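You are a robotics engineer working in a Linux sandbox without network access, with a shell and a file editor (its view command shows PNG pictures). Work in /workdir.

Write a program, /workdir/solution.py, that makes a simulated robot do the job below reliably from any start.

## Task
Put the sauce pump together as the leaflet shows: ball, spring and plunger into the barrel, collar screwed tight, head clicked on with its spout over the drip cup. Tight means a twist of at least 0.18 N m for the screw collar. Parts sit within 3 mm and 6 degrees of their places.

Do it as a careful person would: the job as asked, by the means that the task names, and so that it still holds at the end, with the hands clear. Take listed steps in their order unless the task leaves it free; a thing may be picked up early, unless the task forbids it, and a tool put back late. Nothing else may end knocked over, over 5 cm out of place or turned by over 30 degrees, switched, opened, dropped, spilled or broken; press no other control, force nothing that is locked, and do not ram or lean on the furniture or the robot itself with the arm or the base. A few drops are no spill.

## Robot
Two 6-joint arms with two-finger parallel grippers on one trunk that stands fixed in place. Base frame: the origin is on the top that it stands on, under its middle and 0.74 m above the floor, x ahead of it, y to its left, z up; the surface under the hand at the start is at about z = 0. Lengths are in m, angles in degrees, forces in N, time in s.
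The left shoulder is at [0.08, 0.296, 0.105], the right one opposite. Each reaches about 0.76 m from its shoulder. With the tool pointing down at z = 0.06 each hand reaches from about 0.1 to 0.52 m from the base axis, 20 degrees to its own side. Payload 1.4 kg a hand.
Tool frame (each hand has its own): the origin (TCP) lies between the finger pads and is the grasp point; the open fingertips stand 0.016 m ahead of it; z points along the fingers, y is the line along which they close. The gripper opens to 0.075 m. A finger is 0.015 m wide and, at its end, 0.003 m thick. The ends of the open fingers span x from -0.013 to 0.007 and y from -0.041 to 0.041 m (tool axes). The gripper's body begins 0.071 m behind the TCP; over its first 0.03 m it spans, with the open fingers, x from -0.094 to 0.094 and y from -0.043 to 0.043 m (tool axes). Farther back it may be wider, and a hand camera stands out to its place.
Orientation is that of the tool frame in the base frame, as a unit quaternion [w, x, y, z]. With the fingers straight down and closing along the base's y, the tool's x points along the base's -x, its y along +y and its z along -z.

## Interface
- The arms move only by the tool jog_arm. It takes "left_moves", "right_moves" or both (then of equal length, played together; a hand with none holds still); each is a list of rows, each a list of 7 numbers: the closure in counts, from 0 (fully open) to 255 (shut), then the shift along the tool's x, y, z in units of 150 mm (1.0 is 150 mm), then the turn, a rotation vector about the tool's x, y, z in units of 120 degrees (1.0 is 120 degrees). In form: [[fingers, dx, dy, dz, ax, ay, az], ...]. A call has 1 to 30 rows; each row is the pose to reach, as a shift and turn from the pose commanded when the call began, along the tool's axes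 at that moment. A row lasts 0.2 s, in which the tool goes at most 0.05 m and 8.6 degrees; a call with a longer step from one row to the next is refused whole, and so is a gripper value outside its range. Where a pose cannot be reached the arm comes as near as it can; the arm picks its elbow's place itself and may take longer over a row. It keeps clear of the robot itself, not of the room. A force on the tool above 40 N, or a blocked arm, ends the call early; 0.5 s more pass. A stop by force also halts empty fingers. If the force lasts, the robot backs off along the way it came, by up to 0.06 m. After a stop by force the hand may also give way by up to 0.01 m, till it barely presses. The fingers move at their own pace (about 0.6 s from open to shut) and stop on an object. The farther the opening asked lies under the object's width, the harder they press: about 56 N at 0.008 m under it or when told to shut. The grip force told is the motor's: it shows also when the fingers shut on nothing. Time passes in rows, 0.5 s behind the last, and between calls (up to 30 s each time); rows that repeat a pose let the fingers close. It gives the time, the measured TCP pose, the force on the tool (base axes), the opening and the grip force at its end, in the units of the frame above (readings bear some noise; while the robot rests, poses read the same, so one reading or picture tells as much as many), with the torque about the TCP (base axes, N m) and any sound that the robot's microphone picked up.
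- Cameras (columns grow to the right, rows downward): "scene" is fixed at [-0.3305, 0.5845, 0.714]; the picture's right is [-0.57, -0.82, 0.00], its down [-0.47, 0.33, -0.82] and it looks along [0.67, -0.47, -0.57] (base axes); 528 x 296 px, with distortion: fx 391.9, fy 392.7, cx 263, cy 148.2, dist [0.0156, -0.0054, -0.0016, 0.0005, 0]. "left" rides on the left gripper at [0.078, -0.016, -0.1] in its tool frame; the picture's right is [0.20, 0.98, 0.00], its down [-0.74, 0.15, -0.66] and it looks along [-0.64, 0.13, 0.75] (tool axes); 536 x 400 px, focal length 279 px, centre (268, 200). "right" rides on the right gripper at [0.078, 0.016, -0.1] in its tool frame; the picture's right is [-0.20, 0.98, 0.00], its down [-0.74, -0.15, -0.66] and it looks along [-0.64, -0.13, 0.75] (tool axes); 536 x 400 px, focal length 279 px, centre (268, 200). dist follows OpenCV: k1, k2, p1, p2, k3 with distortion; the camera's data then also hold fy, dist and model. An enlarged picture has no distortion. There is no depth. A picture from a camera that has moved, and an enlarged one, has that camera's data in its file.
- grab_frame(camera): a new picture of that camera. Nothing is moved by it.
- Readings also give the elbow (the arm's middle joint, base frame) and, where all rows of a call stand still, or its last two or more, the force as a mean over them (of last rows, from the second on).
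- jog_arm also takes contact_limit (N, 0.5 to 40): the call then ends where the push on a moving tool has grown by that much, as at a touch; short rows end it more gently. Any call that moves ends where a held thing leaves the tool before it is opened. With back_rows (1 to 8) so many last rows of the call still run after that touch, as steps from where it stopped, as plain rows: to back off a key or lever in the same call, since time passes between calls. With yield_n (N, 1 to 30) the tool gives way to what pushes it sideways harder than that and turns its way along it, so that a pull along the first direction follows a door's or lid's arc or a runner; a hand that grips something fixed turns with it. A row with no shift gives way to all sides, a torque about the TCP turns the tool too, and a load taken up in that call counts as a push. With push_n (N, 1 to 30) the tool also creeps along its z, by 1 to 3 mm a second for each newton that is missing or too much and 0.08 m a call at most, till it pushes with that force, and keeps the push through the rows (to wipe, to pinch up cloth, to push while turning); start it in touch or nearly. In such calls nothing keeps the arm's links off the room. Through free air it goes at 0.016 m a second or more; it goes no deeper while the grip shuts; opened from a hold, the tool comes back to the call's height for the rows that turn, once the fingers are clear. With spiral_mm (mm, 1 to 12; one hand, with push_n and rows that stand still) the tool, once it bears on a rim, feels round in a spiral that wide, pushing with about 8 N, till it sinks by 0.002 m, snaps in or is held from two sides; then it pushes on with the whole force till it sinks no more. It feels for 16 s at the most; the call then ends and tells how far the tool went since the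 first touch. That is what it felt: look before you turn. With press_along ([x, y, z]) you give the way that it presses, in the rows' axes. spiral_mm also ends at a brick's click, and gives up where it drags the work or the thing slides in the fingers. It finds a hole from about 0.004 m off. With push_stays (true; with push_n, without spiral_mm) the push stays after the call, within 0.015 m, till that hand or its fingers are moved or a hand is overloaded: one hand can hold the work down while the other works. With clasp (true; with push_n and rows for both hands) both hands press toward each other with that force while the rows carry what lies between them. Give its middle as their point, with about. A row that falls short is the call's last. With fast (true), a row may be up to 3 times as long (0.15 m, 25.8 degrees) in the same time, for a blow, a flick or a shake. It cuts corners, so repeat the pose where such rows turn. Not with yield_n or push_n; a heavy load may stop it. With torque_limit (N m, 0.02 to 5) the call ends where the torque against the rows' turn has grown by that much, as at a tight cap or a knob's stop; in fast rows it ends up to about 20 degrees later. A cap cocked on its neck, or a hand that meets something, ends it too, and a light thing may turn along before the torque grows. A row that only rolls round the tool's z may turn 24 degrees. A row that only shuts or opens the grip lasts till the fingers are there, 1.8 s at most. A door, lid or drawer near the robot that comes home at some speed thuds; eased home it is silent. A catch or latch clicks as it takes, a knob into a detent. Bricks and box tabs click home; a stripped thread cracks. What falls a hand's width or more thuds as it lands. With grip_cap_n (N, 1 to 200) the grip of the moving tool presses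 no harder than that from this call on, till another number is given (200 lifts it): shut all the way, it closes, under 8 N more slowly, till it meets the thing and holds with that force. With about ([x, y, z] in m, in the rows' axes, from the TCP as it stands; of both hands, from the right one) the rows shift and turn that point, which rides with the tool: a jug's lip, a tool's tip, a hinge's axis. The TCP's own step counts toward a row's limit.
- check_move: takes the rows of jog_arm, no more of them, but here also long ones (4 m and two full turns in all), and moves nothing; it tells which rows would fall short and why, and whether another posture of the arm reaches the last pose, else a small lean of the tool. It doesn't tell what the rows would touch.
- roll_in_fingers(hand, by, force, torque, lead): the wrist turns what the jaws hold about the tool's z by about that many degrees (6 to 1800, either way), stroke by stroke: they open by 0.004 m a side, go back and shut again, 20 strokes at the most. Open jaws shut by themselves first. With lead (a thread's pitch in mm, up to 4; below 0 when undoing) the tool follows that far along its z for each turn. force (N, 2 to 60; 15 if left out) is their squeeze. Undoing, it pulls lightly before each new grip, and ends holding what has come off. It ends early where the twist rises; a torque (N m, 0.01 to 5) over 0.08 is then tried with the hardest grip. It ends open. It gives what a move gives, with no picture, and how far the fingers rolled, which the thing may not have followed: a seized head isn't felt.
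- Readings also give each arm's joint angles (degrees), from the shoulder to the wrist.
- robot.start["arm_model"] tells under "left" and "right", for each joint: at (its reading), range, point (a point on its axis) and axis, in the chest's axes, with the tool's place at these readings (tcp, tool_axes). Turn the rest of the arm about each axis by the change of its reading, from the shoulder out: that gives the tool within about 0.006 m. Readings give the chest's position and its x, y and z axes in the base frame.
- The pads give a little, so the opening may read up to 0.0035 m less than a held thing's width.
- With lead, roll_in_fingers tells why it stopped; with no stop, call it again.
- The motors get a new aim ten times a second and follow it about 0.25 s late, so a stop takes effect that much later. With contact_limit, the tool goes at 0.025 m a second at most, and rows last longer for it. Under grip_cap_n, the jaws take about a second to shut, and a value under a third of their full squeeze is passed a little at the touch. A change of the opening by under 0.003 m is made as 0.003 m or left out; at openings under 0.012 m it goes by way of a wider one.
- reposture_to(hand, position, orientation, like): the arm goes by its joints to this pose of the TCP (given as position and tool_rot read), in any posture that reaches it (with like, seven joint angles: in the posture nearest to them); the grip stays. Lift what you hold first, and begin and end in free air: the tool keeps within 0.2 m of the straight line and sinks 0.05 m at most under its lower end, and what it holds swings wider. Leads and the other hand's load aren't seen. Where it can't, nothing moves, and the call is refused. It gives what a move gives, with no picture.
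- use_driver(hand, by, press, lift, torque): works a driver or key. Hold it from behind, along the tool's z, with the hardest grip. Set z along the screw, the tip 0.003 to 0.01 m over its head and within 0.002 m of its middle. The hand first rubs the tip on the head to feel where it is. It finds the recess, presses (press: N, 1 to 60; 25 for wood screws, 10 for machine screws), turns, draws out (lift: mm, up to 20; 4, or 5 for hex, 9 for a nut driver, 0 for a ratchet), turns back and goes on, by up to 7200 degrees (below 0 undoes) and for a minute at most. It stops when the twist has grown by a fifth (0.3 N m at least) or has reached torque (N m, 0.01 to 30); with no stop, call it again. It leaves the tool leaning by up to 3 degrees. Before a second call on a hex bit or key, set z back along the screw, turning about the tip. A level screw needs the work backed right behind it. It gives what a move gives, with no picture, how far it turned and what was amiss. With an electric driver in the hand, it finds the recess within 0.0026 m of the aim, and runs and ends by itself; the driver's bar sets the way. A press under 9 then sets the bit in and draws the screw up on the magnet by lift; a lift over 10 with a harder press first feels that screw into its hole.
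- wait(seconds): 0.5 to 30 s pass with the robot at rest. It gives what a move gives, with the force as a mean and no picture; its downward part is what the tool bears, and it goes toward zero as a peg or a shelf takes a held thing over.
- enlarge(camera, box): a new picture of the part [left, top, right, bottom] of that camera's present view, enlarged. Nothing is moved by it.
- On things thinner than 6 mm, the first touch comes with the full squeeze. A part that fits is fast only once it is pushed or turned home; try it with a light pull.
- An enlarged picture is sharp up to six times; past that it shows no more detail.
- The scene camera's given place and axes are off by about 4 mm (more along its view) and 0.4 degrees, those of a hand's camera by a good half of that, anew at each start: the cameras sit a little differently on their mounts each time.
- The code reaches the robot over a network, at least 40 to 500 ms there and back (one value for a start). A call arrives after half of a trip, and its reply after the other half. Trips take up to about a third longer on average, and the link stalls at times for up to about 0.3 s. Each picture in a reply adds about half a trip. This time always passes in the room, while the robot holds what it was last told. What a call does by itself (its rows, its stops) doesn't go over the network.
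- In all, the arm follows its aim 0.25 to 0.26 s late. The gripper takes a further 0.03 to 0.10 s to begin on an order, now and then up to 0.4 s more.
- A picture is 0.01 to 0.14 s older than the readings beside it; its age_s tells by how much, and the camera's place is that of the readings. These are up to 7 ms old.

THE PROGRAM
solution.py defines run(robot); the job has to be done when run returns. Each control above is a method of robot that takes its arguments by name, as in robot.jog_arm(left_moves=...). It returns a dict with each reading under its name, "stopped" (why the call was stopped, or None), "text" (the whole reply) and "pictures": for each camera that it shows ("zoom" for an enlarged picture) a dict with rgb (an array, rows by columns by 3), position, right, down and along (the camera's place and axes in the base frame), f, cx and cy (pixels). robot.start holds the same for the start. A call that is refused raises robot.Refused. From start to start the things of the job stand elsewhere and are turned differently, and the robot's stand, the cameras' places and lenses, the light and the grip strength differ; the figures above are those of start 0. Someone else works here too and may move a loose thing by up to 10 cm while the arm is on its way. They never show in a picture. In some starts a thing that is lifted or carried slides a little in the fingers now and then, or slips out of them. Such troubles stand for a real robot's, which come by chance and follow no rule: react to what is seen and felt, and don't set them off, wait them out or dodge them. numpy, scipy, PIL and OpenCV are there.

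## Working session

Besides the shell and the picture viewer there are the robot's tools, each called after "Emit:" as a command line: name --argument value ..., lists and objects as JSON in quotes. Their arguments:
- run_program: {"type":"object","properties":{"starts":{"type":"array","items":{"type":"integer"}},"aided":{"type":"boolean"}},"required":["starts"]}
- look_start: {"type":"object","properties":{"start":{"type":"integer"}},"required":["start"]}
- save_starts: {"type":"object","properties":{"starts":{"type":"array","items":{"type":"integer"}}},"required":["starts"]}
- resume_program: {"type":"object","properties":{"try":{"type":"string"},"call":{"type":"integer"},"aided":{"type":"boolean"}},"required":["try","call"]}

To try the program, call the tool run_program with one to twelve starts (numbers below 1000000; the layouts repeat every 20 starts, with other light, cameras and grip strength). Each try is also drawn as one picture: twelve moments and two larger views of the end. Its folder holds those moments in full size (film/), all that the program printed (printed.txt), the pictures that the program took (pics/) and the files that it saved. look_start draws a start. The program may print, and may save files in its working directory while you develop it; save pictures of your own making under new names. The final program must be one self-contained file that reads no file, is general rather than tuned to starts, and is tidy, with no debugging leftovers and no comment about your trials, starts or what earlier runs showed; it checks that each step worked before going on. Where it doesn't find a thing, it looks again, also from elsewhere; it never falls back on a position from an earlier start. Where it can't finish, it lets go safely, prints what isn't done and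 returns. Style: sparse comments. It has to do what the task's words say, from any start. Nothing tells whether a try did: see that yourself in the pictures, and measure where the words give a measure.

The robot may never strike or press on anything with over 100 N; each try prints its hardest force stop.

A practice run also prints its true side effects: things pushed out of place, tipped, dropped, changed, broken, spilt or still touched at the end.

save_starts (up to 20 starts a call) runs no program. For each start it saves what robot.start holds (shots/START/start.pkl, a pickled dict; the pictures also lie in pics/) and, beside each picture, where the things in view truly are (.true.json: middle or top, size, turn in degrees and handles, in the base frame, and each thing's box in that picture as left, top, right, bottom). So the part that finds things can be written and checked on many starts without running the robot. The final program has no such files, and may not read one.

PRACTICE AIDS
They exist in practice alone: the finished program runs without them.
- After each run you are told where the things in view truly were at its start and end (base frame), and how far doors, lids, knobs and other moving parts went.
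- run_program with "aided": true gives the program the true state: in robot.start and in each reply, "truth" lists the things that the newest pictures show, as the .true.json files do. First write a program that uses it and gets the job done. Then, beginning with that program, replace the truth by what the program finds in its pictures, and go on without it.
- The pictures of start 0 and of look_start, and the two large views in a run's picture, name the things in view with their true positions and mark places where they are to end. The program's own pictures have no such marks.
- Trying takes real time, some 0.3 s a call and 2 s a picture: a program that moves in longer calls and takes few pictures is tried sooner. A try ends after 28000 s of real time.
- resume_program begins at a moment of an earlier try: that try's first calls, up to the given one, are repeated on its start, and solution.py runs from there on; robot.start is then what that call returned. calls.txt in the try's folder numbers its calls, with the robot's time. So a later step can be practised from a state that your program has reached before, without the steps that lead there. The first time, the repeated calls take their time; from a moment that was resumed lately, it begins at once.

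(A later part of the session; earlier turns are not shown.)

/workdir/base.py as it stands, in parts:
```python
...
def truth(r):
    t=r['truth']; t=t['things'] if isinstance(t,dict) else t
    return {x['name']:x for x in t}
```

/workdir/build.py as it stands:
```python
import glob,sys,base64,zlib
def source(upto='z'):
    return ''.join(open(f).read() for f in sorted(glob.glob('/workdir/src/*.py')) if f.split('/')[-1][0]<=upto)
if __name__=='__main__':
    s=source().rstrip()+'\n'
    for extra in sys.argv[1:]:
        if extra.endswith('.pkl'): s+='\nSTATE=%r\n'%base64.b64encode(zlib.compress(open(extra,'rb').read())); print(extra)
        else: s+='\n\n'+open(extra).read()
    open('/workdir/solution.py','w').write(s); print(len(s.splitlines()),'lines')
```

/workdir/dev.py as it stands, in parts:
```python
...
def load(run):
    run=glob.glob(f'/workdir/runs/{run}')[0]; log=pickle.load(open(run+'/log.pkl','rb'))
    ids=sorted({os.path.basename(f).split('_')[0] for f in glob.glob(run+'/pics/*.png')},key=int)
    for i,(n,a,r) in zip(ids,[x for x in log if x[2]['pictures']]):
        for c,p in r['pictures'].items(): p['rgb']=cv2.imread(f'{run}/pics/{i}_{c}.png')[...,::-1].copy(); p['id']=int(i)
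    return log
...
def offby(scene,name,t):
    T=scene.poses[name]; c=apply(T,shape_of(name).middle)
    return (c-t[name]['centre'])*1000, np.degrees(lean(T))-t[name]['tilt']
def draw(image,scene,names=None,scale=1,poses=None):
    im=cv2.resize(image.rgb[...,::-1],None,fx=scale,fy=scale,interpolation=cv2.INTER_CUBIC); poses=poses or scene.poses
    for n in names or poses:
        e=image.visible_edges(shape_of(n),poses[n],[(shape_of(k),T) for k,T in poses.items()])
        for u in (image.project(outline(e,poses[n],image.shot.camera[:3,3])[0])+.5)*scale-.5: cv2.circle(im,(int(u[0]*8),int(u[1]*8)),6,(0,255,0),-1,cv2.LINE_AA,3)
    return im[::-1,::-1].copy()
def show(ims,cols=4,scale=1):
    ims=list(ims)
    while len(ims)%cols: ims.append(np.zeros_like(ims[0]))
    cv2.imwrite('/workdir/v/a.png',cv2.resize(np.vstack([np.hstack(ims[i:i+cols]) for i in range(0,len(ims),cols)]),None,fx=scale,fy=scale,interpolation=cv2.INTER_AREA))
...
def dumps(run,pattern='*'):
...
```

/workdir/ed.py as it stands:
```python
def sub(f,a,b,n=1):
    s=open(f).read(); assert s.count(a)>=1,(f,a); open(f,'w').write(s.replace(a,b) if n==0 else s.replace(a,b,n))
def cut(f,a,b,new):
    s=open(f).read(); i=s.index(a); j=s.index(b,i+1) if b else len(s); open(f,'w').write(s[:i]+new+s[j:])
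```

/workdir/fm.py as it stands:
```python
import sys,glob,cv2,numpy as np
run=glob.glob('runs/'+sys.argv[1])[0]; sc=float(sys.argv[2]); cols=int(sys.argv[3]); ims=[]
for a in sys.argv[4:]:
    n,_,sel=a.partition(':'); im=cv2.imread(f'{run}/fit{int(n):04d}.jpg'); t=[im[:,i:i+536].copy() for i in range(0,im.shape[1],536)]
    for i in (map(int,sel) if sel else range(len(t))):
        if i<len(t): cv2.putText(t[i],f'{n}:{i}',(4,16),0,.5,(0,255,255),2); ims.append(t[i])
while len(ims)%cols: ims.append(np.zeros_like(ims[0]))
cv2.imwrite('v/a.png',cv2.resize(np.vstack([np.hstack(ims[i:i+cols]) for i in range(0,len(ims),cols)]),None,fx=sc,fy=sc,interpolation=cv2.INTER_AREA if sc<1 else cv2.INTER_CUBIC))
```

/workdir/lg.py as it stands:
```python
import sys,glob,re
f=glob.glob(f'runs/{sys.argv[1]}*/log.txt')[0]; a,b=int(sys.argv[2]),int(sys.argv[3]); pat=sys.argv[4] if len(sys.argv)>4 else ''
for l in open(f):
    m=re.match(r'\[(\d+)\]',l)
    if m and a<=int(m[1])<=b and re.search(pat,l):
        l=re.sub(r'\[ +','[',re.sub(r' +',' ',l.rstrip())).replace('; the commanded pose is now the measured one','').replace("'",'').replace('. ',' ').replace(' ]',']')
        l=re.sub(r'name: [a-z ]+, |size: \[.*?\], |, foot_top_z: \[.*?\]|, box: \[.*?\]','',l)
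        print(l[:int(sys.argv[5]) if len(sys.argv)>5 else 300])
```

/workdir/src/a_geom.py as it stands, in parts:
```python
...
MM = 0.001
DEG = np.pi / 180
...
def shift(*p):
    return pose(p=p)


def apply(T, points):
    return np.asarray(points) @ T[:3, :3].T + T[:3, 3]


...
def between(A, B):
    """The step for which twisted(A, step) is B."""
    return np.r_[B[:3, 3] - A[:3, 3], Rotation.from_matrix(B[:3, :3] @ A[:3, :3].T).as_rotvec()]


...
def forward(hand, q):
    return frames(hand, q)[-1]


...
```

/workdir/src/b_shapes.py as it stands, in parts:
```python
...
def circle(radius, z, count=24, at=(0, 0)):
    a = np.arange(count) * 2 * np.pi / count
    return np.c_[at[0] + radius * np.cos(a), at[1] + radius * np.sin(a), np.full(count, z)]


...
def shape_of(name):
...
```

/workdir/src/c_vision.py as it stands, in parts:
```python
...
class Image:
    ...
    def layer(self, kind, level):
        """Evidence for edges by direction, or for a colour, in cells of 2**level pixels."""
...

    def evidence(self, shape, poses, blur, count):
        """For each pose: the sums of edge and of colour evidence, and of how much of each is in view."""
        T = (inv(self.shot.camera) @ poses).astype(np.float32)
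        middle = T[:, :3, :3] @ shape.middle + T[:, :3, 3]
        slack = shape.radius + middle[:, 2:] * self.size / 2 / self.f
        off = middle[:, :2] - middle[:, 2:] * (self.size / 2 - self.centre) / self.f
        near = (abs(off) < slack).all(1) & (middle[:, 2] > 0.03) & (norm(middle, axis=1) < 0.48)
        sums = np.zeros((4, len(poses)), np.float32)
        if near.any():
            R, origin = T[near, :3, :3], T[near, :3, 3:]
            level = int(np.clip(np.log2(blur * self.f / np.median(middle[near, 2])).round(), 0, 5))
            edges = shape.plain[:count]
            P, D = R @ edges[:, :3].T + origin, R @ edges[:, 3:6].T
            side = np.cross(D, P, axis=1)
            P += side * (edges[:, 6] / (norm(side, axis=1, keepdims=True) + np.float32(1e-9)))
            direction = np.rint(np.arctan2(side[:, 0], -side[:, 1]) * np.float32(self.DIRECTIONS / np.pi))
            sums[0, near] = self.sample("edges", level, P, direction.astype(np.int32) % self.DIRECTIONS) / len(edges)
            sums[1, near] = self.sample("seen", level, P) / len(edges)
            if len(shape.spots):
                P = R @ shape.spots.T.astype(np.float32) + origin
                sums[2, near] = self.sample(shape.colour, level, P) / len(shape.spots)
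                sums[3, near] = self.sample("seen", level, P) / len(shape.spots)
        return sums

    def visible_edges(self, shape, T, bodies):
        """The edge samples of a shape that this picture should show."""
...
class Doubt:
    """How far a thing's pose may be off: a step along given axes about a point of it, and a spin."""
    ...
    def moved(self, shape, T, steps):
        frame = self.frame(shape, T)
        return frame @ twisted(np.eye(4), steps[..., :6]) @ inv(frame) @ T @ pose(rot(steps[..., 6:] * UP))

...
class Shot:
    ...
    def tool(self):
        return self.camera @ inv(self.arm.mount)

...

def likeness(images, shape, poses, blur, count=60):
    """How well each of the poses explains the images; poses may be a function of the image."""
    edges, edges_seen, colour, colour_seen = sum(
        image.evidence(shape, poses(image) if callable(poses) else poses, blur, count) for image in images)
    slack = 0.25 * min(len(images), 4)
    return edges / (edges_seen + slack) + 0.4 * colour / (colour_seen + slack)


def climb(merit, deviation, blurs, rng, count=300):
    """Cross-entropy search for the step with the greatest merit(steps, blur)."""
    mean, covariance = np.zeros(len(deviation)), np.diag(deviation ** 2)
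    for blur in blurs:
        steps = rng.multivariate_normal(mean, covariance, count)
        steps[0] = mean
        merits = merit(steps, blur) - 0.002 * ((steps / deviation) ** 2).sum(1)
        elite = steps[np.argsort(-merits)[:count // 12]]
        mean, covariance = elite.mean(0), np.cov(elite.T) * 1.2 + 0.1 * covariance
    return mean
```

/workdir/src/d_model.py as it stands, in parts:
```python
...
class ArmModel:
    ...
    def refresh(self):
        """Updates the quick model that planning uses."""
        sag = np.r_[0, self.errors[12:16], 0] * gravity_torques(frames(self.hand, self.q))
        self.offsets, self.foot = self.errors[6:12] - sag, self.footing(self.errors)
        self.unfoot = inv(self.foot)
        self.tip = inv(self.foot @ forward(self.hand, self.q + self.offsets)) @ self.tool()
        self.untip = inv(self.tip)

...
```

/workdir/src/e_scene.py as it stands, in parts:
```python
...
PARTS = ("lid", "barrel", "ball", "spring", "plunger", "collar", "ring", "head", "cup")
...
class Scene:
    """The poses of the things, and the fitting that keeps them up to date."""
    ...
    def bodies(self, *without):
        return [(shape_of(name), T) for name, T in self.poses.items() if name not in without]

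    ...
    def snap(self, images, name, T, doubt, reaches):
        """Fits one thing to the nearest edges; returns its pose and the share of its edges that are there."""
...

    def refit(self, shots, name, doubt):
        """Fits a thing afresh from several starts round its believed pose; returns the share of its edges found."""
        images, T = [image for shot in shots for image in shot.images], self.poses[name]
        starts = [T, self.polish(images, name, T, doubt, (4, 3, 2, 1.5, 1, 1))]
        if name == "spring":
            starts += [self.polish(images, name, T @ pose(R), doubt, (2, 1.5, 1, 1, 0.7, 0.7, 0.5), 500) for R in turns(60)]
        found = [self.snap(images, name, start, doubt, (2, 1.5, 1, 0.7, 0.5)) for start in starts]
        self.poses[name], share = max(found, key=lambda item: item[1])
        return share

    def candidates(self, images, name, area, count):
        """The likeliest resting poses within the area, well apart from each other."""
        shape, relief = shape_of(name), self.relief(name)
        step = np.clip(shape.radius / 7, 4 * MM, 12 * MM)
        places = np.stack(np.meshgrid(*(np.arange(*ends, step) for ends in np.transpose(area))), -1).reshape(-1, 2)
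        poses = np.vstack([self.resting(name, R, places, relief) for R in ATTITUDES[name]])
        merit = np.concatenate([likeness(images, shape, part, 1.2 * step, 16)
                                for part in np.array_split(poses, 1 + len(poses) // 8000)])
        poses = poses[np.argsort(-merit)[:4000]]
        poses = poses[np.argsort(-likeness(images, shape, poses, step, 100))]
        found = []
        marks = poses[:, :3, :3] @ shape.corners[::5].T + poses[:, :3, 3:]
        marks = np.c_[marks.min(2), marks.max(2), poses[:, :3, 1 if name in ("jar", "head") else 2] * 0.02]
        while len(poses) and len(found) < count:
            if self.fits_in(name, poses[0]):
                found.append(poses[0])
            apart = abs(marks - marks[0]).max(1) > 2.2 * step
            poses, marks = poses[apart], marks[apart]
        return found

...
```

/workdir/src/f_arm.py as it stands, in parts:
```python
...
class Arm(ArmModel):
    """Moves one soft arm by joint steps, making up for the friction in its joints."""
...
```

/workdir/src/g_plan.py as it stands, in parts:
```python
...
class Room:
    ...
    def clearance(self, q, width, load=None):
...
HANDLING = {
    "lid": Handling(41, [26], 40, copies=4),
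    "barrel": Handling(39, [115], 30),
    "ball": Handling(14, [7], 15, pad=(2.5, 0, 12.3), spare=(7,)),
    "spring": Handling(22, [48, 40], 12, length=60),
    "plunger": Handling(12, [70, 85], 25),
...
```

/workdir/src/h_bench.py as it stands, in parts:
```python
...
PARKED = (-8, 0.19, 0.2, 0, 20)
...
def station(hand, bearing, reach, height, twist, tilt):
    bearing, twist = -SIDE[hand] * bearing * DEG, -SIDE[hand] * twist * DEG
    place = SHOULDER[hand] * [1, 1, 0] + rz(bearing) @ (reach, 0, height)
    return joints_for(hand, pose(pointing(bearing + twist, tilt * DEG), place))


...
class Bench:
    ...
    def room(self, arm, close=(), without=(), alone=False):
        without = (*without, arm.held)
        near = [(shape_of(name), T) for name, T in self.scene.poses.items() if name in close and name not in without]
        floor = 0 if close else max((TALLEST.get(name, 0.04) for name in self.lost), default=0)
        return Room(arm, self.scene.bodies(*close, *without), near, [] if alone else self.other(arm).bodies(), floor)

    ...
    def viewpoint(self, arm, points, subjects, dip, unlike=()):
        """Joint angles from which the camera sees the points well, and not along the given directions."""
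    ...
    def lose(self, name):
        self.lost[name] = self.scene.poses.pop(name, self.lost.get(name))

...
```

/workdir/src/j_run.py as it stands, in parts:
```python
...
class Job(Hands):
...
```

View /workdir/v/a.png

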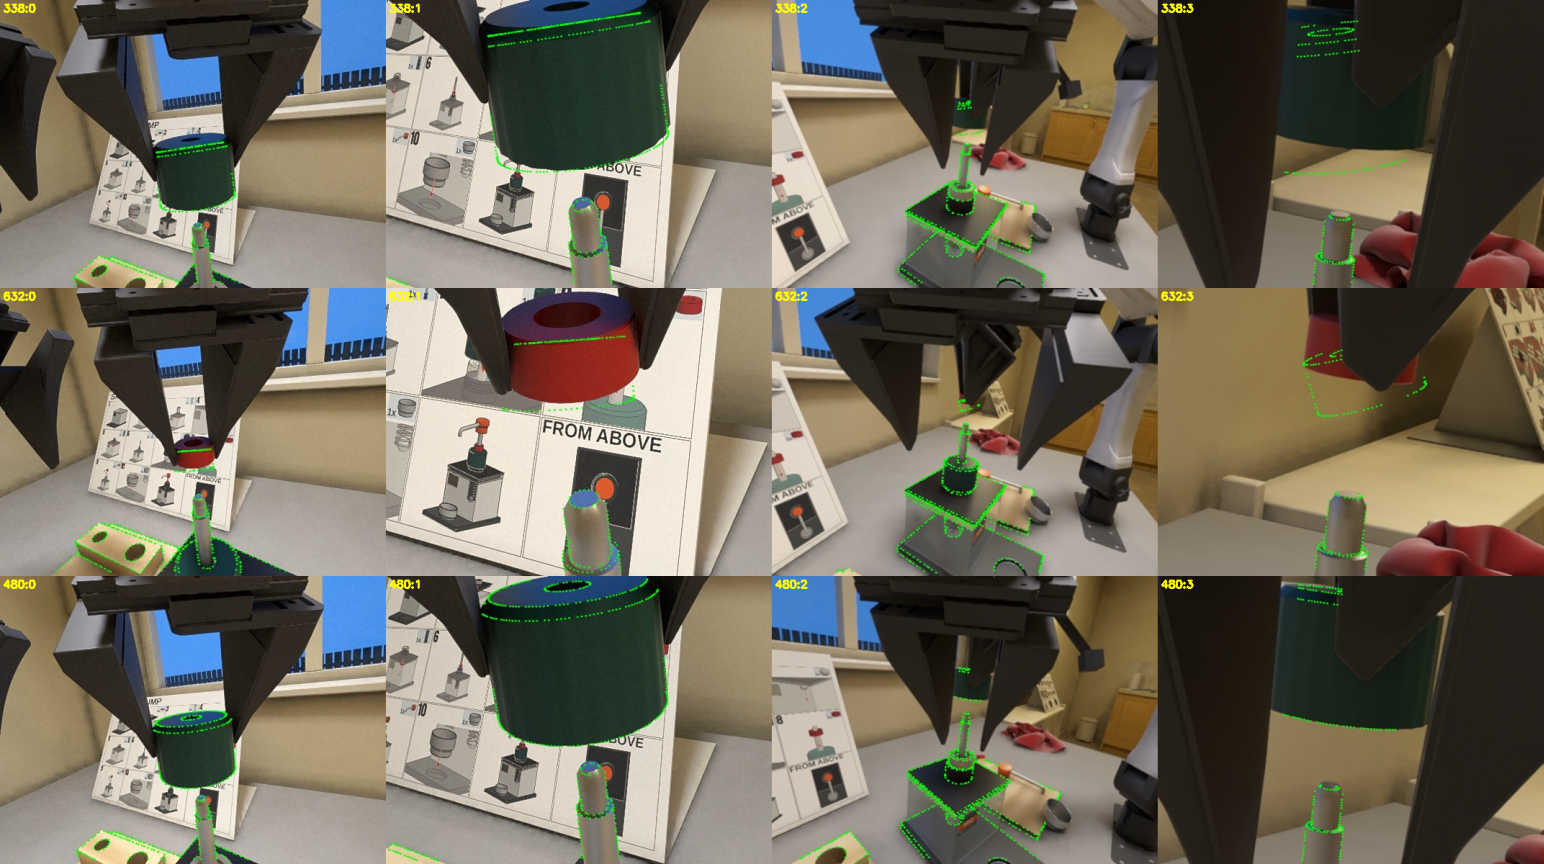

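```bash
cd /workdir && python3 lg.py 020_start3 324 333 '' 150; cat > u24.py <<'E'
from dev import *
ims=[]
for pat in ('0338*','0632*'):
  for d in dumps('020_start3',pat):
    T=d.scene.poses[d.name]; print(d.file,offby(d.scene,d.name,d.truth), [i.rgb.shape for i in d.images])
    ims+=[cv2.resize(draw(i,d.scene,[d.name]),(536,400)) for i in (d.images[1],d.images[3])]
    P,s=d.scene.snap(d.images,d.name,T,d.doubt,(2,1.5,1,.7,.5)); d.scene.poses[d.name]=P; print(s,offby(d.scene,d.name,d.truth))
show(ims,4,.6)
E
python3 u24.py
```

```text
[324] adjust [r] collar s0.95/440 d[0.1 0 0] err[-0.5 0.5 0.9] tilt 0.1/0
[325] r 1 at [313.4 -201.5 68.7] F [1.9 1.2 1.3] M [-0.3 0.6 -0.2] w 74.2 g 0
[326] r 2 at [312 -200.4 55.3] F [-1.5 -0.7 -0.6] M [-0.3 0.1 -0.5] w 74.2 g 0
[327] r 1 at [314.2 -198.9 53.7] F [-0.7 0.2 1.8] M [-0.3 0 0.4] w 74.2 g 0
[327] miss [-0.9 -0.4 -0.8] [-0.3 0.1 0]
[328] r 1 at [313.5 -199.4 47.8] F [0.2 -0.3 0.7] M [-0.4 0.4 -0.3] w 74.2 g 0
[328] miss [-0.2 0.1 0.1] [-0.3 0.1 0.1]
[329] r 1 at [313.5 -199 44.1] F [0 -0.3 2.6] M [0.2 0.6 0.3] w 74.2 g 0
[329] miss [-0.2 -0.3 -0.1] [-0 -0.1 0.1]
[330] r 1 at [312.6 -199.4 40.5] F [-0.2 0 1.4] M [-0.1 0 -0.2] w 74.2 g 0
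[330] miss [0.7 0.1 0.5] [-0 -0.1 0.1]
[331] r 2 at [312.7 -199.6 38.9] F [0.8 0.1 1] M [-0.3 0.7 0] w 49.8 g 37 {grip_cap_n: 40}
[331] < grasp collar (right, cost 2.5 tilt 38)
[332] r 12 at [310.8 -201.6 80.2] F [-0.9 -0.5 -2.2] M [0.2 -0.5 -0.5] w 49.8 g 36
[333] r 23 at [312.4 -66.8 267.4] F [-1.8 -0.6 -2.7] M [0.6 -0.2 -0.4] w 49.8 g 37
020_start3/refit0338_collar.pkl (array([-0.79,  1.21, -1.9 ]), np.float64(0.034909526662946236)) [(400, 536, 3), (400, 536, 3), (400, 536, 3), (400, 536, 3)]
0.4246546829979007 (array([ 2.91,  2.46, -1.91]), np.float64(5.034703981598958))
020_start3/refit0632_ring.pkl (array([ 0.  ,  1.45, -4.99]), np.float64(-1.8418213887842925)) [(400, 536, 3), (400, 536, 3), (400, 536, 3), (400, 536, 3)]
0.38423644221343456 (array([-0.29,  0.09, -4.38]), np.float64(0.19884715196706448))
```

View /workdir/v/a.png

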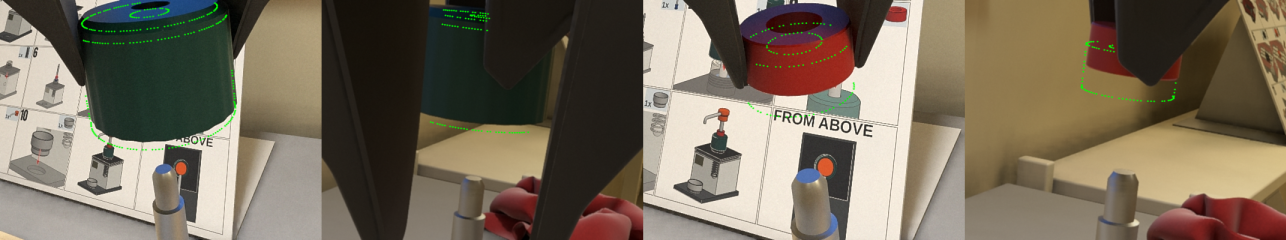

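```bash
cd /workdir && python3 - <<'E'
from ed import *
f='src/c_vision.py'
sub(f,'def evidence(self, shape, poses, blur, count):','def evidence(self, shape, poses, blur, edges):')
sub(f,'''        if near.any():
            R, origin''','''        if near.any() and len(edges):
            R, origin''')
sub(f,'''            edges = shape.plain[:count]
''','')
cut(f,'def likeness(','def climb','''def likeness(images, shape, poses, blur, count=60, visible=None):
    """How well each of the poses explains the images; poses may be a function of the image."""
    total = 0
    for image in images:
        edges = (visible[image] if visible else shape.plain)[:count].astype(np.float32)
        weight = len(edges) / count if visible else 1
        total = total + weight * image.evidence(shape, poses(image) if callable(poses) else poses, blur, edges)
    edges, edges_seen, colour, colour_seen = total
    slack = 0.25 * min(len(images), 4)
    return edges / (edges_seen + slack) + 0.4 * colour / (colour_seen + slack)


''')
f='src/e_scene.py'
cut(f,'    def refit(','    def candidates','''    def refit(self, shots, name, doubt, tries=6):
        """Fits a thing afresh from the best of many poses round its believed one; returns the share of its edges found."""
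        images, shape, T = [image for shot in shots for image in shot.images], shape_of(name), self.poses[name]
        visible = {image: image.visible_edges(shape, T, self.bodies()) for image in images}

        def merit(steps, blur):
            return likeness(images, shape, doubt.moved(shape, T, steps), blur, 100, visible)

        steps, starts = self.rng.normal(size=(2500, 7)) * doubt.deviation * 1.3, [T]
        steps = steps[np.argsort(-merit(steps, 1.5 * MM))]
        marks = (doubt.moved(shape, T, steps)[:, :3, :3] @ shape.plain[:8, :3].T + doubt.moved(shape, T, steps)[:, :3, 3:])
        while len(steps) and len(starts) <= tries:
            step = steps[0] + climb(lambda more, blur: merit(steps[0] + more, blur), doubt.deviation / 3,
                                    np.array([1.5, 1, 0.7]) * MM, self.rng, 150)
            starts.append(doubt.moved(shape, T, step))
            apart = abs(marks - marks[0]).max((1, 2)) > 3 * MM
            steps, marks = steps[apart], marks[apart]
        found = [self.snap(images, name, start, doubt, (1.5, 1, 0.7, 0.5)) for start in starts]
        self.poses[name], share = max(found, key=lambda item: item[1])
        return share

''')
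E
cat > u25.py <<'E'
from dev import *
import multiprocessing as mp
def hand_doubt(name,tool,T,slip):
    grip=inv(tool)@T
    return Doubt(np.r_[np.array([slip, 0.3 + slip / 5, slip]) * MM, np.array([0.4, 2, 0.4]) * slip * DEG],90 if name == "spring" else 0.01, tool[:3, :3], apply(inv(grip), HANDLING[name].pad))
def job(run):
    out=[]; done=set(); rng=np.random.default_rng(1)
    for d in dumps(run):
        if d.doubt.pivot is None or d.name in done: continue
        done.add(d.name); T0=d.scene.poses[d.name]; tool=d.shots[0].tool(); sh=shape_of(d.name); res=[]; t=time.time()
        for k in range(5):
            D=hand_doubt(d.name,tool,T0,4); T=D.moved(sh,T0,rng.normal(size=7)*D.deviation*[1,.3,1,.3,1,.3,.3]) if k else T0
            d.scene.poses[d.name]=T; s=d.scene.refit(d.shots,d.name,hand_doubt(d.name,tool,T,float(sys.argv[2]))); res.append((s,d.scene.poses[d.name]))
        b=max(res,key=lambda r:r[0]); d.scene.poses[d.name]=b[1]; e,tl=offby(d.scene,d.name,d.truth)
        dv=[max(norm(apply(P,sh.middle)-apply(b[1],sh.middle))*1000,norm(P[:3,2]-b[1][:3,2])/DEG/2*(d.name!='ball')) for s,P in res]
        out.append((d.name,d.file[4:21],b[0],norm(e),tl,[(round(s,2),round(v,1)) for (s,_),v in zip(res,dv) if v>1.3],(time.time()-t)/5))
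    return out
with mp.Pool(2) as p: R=sorted(sum(p.map(job,[os.path.basename(r) for r in sorted(glob.glob('runs/'+sys.argv[1]))]),[]))
for n in PARTS:
    r=[x for x in R if x[0]==n]; print(n,'best',np.array([x[2] for x in r]),'err',np.array([x[3] for x in r]).round(1),'t %.1f'%np.mean([x[6] for x in r]),'bad',[(x[1],[tuple(map(float,y)) for y in x[5]]) for x in r if x[5]])
E
time python3 u25.py '020*' 4
```

```text
lid best [0.83 0.86 0.86 0.89 0.77 0.84] err [3.2 2.6 1.9 1.9 2.4 1.9] t 0.5 bad []
barrel best [0.83 0.88 0.9  0.9  0.89 0.85] err [4.4 2.2 1.6 1.1 1.2 2.7] t 0.5 bad []
ball best [0.66 0.84 0.75 0.86 0.83 0.82] err [2.9 2.7 2.1 1.  4.3 2.3] t 0.2 bad [('start0/refit0209_', [(0.59, 2.8), (0.49, 3.1), (0.57, 2.3)]), ('start12/refit0197', [(0.39, 12.6), (0.46, 5.2)]), ('start13/refit0190', [(0.73, 1.7)]), ('start2/refit0202_', [(0.84, 2.5), (0.83, 2.2), (0.82, 2.6), (0.8, 1.9)]), ('start3/refit0195_', [(0.74, 5.6), (0.79, 3.4), (0.8, 5.4), (0.8, 1.9)]), ('start9/refit0192_', [(0.64, 3.7)])]
spring best [0.78 0.82 0.83 0.84 0.8  0.78] err [3.9 2.5 2.1 2.4 1.4 1.2] t 0.6 bad [('start13/refit0232', [(0.71, 1.8), (0.81, 1.9)]), ('start2/refit0243_', [(0.83, 2.5), (0.78, 1.4)])]
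plunger best [0.84 0.87 0.85 0.83 0.83 0.81] err [3.8 2.7 0.8 1.8 0.9 2.8] t 0.5 bad []
collar best [0.85 0.9  0.87 0.94 0.83 0.89] err [4.6 3.4 2.5 2.1 1.  2.5] t 0.4 bad [('start0/refit0352_', [(0.5, 9.9), (0.58, 3.0)]), ('start13/refit0332', [(0.47, 8.6), (0.62, 1.8), (0.46, 8.3)]), ('start2/refit0344_', [(0.52, 8.0), (0.59, 3.2), (0.58, 2.5), (0.51, 8.7)]), ('start3/refit0338_', [(0.54, 7.7), (0.55, 2.3), (0.55, 3.0), (0.59, 3.3)])]
ring best [0.88 0.93 0.95 0.95 0.6  0.86] err [3.5 3.  1.7 1.3 8.9 2.6] t 0.3 bad [('start12/refit0495', [(0.57, 11.4)]), ('start3/refit0632_', [(0.57, 8.2), (0.59, 2.3), (0.59, 8.1), (0.52, 13.1)]), ('start9/refit0472_', [(0.63, 7.9)])]
head best [0.79 0.85 0.87 0.82 0.58] err [3.7 3.5 2.5 3.2 4.7] t 0.5 bad [('start0/refit0546_', [(0.61, 6.2), (0.63, 2.3)]), ('start12/refit0558', [(0.4, 6.8), (0.36, 6.6)]), ('start13/refit0522', [(0.39, 10.4), (0.31, 7.9)]), ('start2/refit0563_', [(0.49, 6.5), (0.46, 9.2), (0.5, 6.4), (0.49, 3.0)]), ('start9/refit0523_', [(0.38, 5.7), (0.41, 4.9), (0.44, 4.6), (0.45, 5.4)])]
cup best [0.83 0.82 0.78] err [3.5 2.6 5.3] t 0.4 bad [('start9/refit0571_', [(0.7, 2.0)])]
real	1m4.996s
user	2m1.748s
sys	0m1.230s
```

```bash
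cd /workdir && cat > u26.py <<'E'
from dev import *
def hand_doubt(name,tool,T,slip):
    grip=inv(tool)@T
    return Doubt(np.r_[np.array([slip, 0.3 + slip / 5, slip]) * MM, np.array([0.4, 2, 0.4]) * slip * DEG],90 if name == "spring" else 0.01, tool[:3, :3], apply(inv(grip), HANDLING[name].pad))
ims=[]
for run,pat in (('020_start3','0338*'),('020_start3','0632*'),('020_start9','0523*'),('020_start13','0522*')):
  d=next(dumps(run,pat)); T0=d.scene.poses[d.name]; sh=shape_of(d.name); tool=d.shots[0].tool(); D=hand_doubt(d.name,tool,T0,4)
  t=d.truth[d.name]; Tt=T0.copy(); Tt[:3,3]+=np.array(t['centre'])-apply(T0,sh.middle)+offby(d.scene,'plunger',d.truth)[0]/1000
  best=max((d.scene.snap(d.images,d.name,Tt@shift(*np.random.normal(size=3)*.001),D,(2,1.5,1,.7,.5)) for _ in range(12)),key=lambda r:r[1])
  s=d.scene.refit(d.shots,d.name,D); F=d.scene.poses[d.name]; d.scene.poses[d.name]=T0
  vis={i:i.visible_edges(sh,T0,d.scene.bodies()) for i in d.images}
  print(d.name,'true share %.2f'%best[1],between(T0,best[0])*np.repeat([1000,57],3),'found %.2f'%s,between(T0,F)*np.repeat([1000,57],3),[len(v) for v in vis.values()])
  for b in (3,1.5,.7): print('  ',b,likeness(d.images,sh,np.array([best[0],F,T0]),b*MM,100,vis),[i.evidence(sh,np.array([best[0],F]),b*MM,vis[i][:100].astype('f'))[:2].T.round(2).tolist() for i in d.images[1::2]] if b==1.5 else '')
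  d.scene.poses[d.name]=best[0]; ims+=[draw(i,d.scene,[d.name]) for i in (d.images[1],d.images[-1])]
  ims+=[cv2.cvtColor((np.clip(cv2.resize(d.images[1].layer('edges',2)[:,1:-1,1:-1].max(0).astype('f'),(536,400))*1.5,0,1)*255).astype('uint8'),cv2.COLOR_GRAY2BGR)[::-1,::-1]]
show(ims,6,.48)
E
python3 u26.py | sed 's/\([0-9]\.[0-9][0-9]\)[0-9]*/\1/g'
```

```text
collar true share 0.88 [ 0.73 -0.24  2.25  0.31  0.16 -0.02] found 0.54 [ 1.33 -0.63 -3.63 -7.41  9.92 -2.53] [143, 261, 21, 94]
   3 [0.2  0.29 0.21] 
   1.5 [0.18 0.27 0.11] [[[0.37, 0.85], [0.36, 0.92]], [[0.18, 0.30], [-0.0, 0.31]]]
   0.7 [0.2  0.25 0.  ] 
ring true share 0.92 [-0.58 -0.5   5.7   1.8  -0.75  0.04] found 0.57 [ -2.82  -3.67   0.47 -13.89  17.47  -0.68] [51, 106, 20, 78]
   3 [0.18 0.25 0.2 ] 
   1.5 [0.16 0.23 0.12] [[[0.34, 0.76], [0.30, 0.87]], [[0.10, 0.21], [0.07, 0.72]]]
   0.7 [0.18 0.23 0.05] 
head true share 0.69 [-4.43  1.31  1.62  1.05 -0.13  0.01] found 0.58 [-2.27  1.17  0.93  0.51  0.47  0.17] [219, 312, 60, 272]
   3 [0.18 0.18 0.18] 
   1.5 [0.18 0.17 0.1 ] [[[0.37, 0.74], [0.37, 0.77]], [[0.31, 0.60], [0.30, 0.61]]]
   0.7 [0.16 0.14 0.02] 
head true share 0.87 [ 1.33  0.67 -1.44  0.13  0.18  0.73] found 0.87 [ 1.34  0.67 -1.43  0.11  0.18  0.74] [188, 312, 63, 218]
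   3 [0.19 0.19 0.19] 
   1.5 [0.19 0.19 0.15] [[[0.40, 0.87], [0.40, 0.87]], [[0.31, 0.67], [0.31, 0.67]]]
   0.7 [0.2  0.2  0.04] 
```

View /workdir/v/a.png

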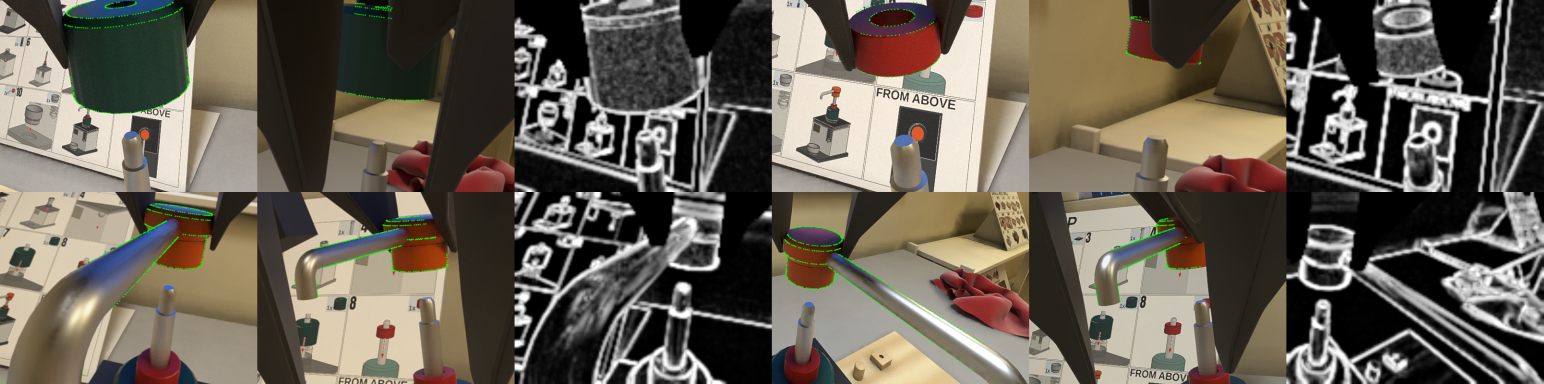

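```bash
cd /workdir && python3 - <<'E'
from ed import *
f='src/c_vision.py'
cut(f,'def likeness(','def climb','''def likeness(images, shape, poses, blur, count=60):
    """How well each of the poses explains the images; poses may be a function of the image."""
    edges, edges_seen, colour, colour_seen = sum(
        image.evidence(shape, poses(image) if callable(poses) else poses, blur, shape.plain[:count]) for image in images)
    slack = 0.25 * min(len(images), 4)
    return edges / (edges_seen + slack) + 0.4 * colour / (colour_seen + slack)


''')
f='src/e_scene.py'
cut(f,'    def refit(','    def candidates','''    def refit(self, shots, name, doubt, tries=8):
        """Fits a thing afresh from the best of many poses round its believed one; returns the share of its edges found."""
        images, shape, T = [image for shot in shots for image in shot.images], shape_of(name), self.poses[name]
        visible = [(image, image.visible_edges(shape, T, self.bodies())[:100].astype(np.float32)) for image in images]

        def merit(steps, blur):
            poses = doubt.moved(shape, T, steps)
            return sum(image.evidence(shape, poses, blur, edges)[0] * len(edges) for image, edges in visible) / 300

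        steps, starts = self.rng.normal(size=(2500, 7)) * doubt.deviation * 1.3, [T]
        steps = steps[np.argsort(-merit(steps, 1.5 * MM))]
        marks = doubt.moved(shape, T, steps)[:, :3] @ np.c_[shape.plain[:8, :3], np.ones(8)].T
        while len(steps) and len(starts) <= tries:
            step = steps[0] + climb(lambda more, blur: merit(steps[0] + more, blur), doubt.deviation / 3,
                                    np.array([1.5, 1, 0.7]) * MM, self.rng, 150)
            starts.append(doubt.moved(shape, T, step))
            apart = abs(marks - marks[0]).max((1, 2)) > 3 * MM
            steps, marks = steps[apart], marks[apart]
        found = [self.snap(images, name, start, doubt, (1.5, 1, 0.7, 0.5)) for start in starts]
        self.poses[name], share = max(found, key=lambda item: item[1])
        return share

''')
E
sed -i "s/'bad',\[.*/'bad',[(x[1][5:7],x[1][-5:-1],' '.join('%.2f:%.0f'%y for y in x[5])) for x in r if x[5]])/" u25.py; time python3 u25.py '020*' 4
```

```text
lid best [0.83 0.85 0.86 0.89 0.78 0.85] err [3.2 2.6 1.9 1.9 2.4 1.9] t 0.8 bad []
barrel best [0.83 0.88 0.9  0.91 0.89 0.85] err [4.4 2.2 1.6 1.1 1.2 2.8] t 0.7 bad []
ball best [0.67 0.7  0.76 0.85 0.83 0.83] err [3.3 3.2 1.8 2.2 1.6 2.2] t 0.3 bad [('0/', '0209', '0.38:15 0.43:27'), ('12', 't019', '0.58:2 0.40:13 0.36:5 0.49:5'), ('13', 't019', '0.56:1'), ('2/', '0202', '0.85:3'), ('3/', '0195', '0.82:2 0.82:2'), ('9/', '0192', '0.64:4')]
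spring best [0.79 0.81 0.83 0.84 0.8  0.77] err [3.5 2.5 2.7 2.5 1.4 1.2] t 0.9 bad [('13', 't023', '0.79:3 0.82:4 0.82:2')]
plunger best [0.84 0.87 0.85 0.83 0.84 0.82] err [3.8 2.7 0.9 1.8 0.9 2.8] t 0.7 bad []
collar best [0.89 0.91 0.91 0.95 0.86 0.89] err [4.4 3.4 2.3 2.1 0.9 2.5] t 0.5 bad []
ring best [0.88 0.93 0.95 0.95 0.93 0.89] err [3.5 3.  1.8 1.4 1.2 2.8] t 0.4 bad []
head best [0.79 0.85 0.87 0.85 0.7 ] err [3.7 3.5 2.5 2.8 2.5] t 0.6 bad []
cup best [0.83 0.81 0.76] err [3.4 2.3 5.6] t 0.6 bad [('9/', '0571', '0.71:2 0.63:3')]
real	1m27.571s
user	2m45.180s
sys	0m1.777s
```

```bash
cd /workdir && python3 lg.py 020_start9 571 598 '' 110 | grep -v miss | tail -22; python3 fm.py 020_start9 0.72 4 571; cat >> dev.py <<'E'
def load_state(pattern):
    import __main__; __main__.Doubt=Doubt
    st=pickle.load(open(glob.glob('/workdir/runs/'+pattern)[0],'rb')); job=Job.__new__(Job); job.__dict__.update(st['job']); job.scene=Scene(); job.scene.__dict__.update(st['scene']); job.arms=[]
    for d in st['arms']: a=Arm.__new__(Arm); a.__dict__.update(d); job.arms.append(a)
    job.truth=st['truth']; return job
E
cat > u27.py <<'E'
from dev import *
j=load_state('020_start9/state_0552*'); j.lose('jar')
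for a in j.arms: a.q=station(a.hand,*PARKED); a.reading=forward(a.hand,a.q); a.refresh(); print(j.room(a).clearance(a.q,.05))
pts=np.vstack([circle(0.12, 0.02, at=(.3,.05)), circle(0.06, 0.02, at=(.3,.05))])
print([j.viewpoint(a,pts,(),62*DEG) for a in j.arms])
E
python3 u27.py
```

```text
[584] l 4 at [207.3 56.5 163.4] F [0.3 2.3 -2.8] M [-0.9 0.2 -0.2] w 50.0 g 16
[584] > set_down
[584] !! set_down there is no place to lay the cup down
[585] l 4 at [208.5 55.6 192.9] F [0.1 1 -1.8] M [0 -0.4 0.2] w 50.0 g 16
[585] > set_down
[587] l 44 at [247.5 273.7 63.7] F [0.2 0.3 0.4] M [0.7 0.4 -0.2] w 50.0 g 16
[588] l 3 at [247.2 272.6 45.7] F [-0.4 -0.1 0.4] M [0 0.6 0.1] w 50.0 g 16
[589] l 1 at [247.2 272.3 41.8] F [-0.8 -0.4 0.2] M [0.4 0.4 0.2] w 50.0 g 15
[590] l 1 at [246.3 272.3 37.5] F [0.8 -0.5 0.9] M [0.3 0.5 0.3] w 50.0 g 15
[591] l 1 at [247.4 272.7 34.4] F [0.5 -0.8 0.3] M [0.2 0.7 0] w 50.0 g 15
[592] l 1 at [248 272.8 32.4] F [-1.3 0.1 1.4] M [1.2 0.7 0] w 50.0 g 16
[593] l 1 at [248.6 272.1 32.2] F [-0.3 0.6 4.1] M [1.2 1 -0.5] w 50.0 g 16
[594] l 2 at [248.2 271 33] F [-0.4 -0.3 -1.5] M [-0.1 0.2 -0.5] w 50.0 g 15
[595] l 2 at [248.3 270.9 33] F [-0.5 -1 -1] M [0.1 0 -0.3] w 64.0 g 0
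[596] l 4 at [247.2 284.5 60.9] F [-0.2 -0.4 -1.1] M [0 -0.5 0.3] w 64.0 g 0
[596] > find jar
[597] r 16 at [246.4 -328.4 199.5] F [-1 0.9 -2.6] M [0 -0.3 -0.1] w 38.5 g 0
[598] l 27 at [250.9 327.7 200.9] F [0.2 0.4 -0.6] M [-0.1 -0.5 -0.6] w 64.0 g 0
[598] !! find jar the jar is nowhere to be seen
[598] > find jar
[598] !! find jar the jar is nowhere to be seen
[598] !! giving up the cup could not be put in its place
0.03
0.03
[None, None]
```

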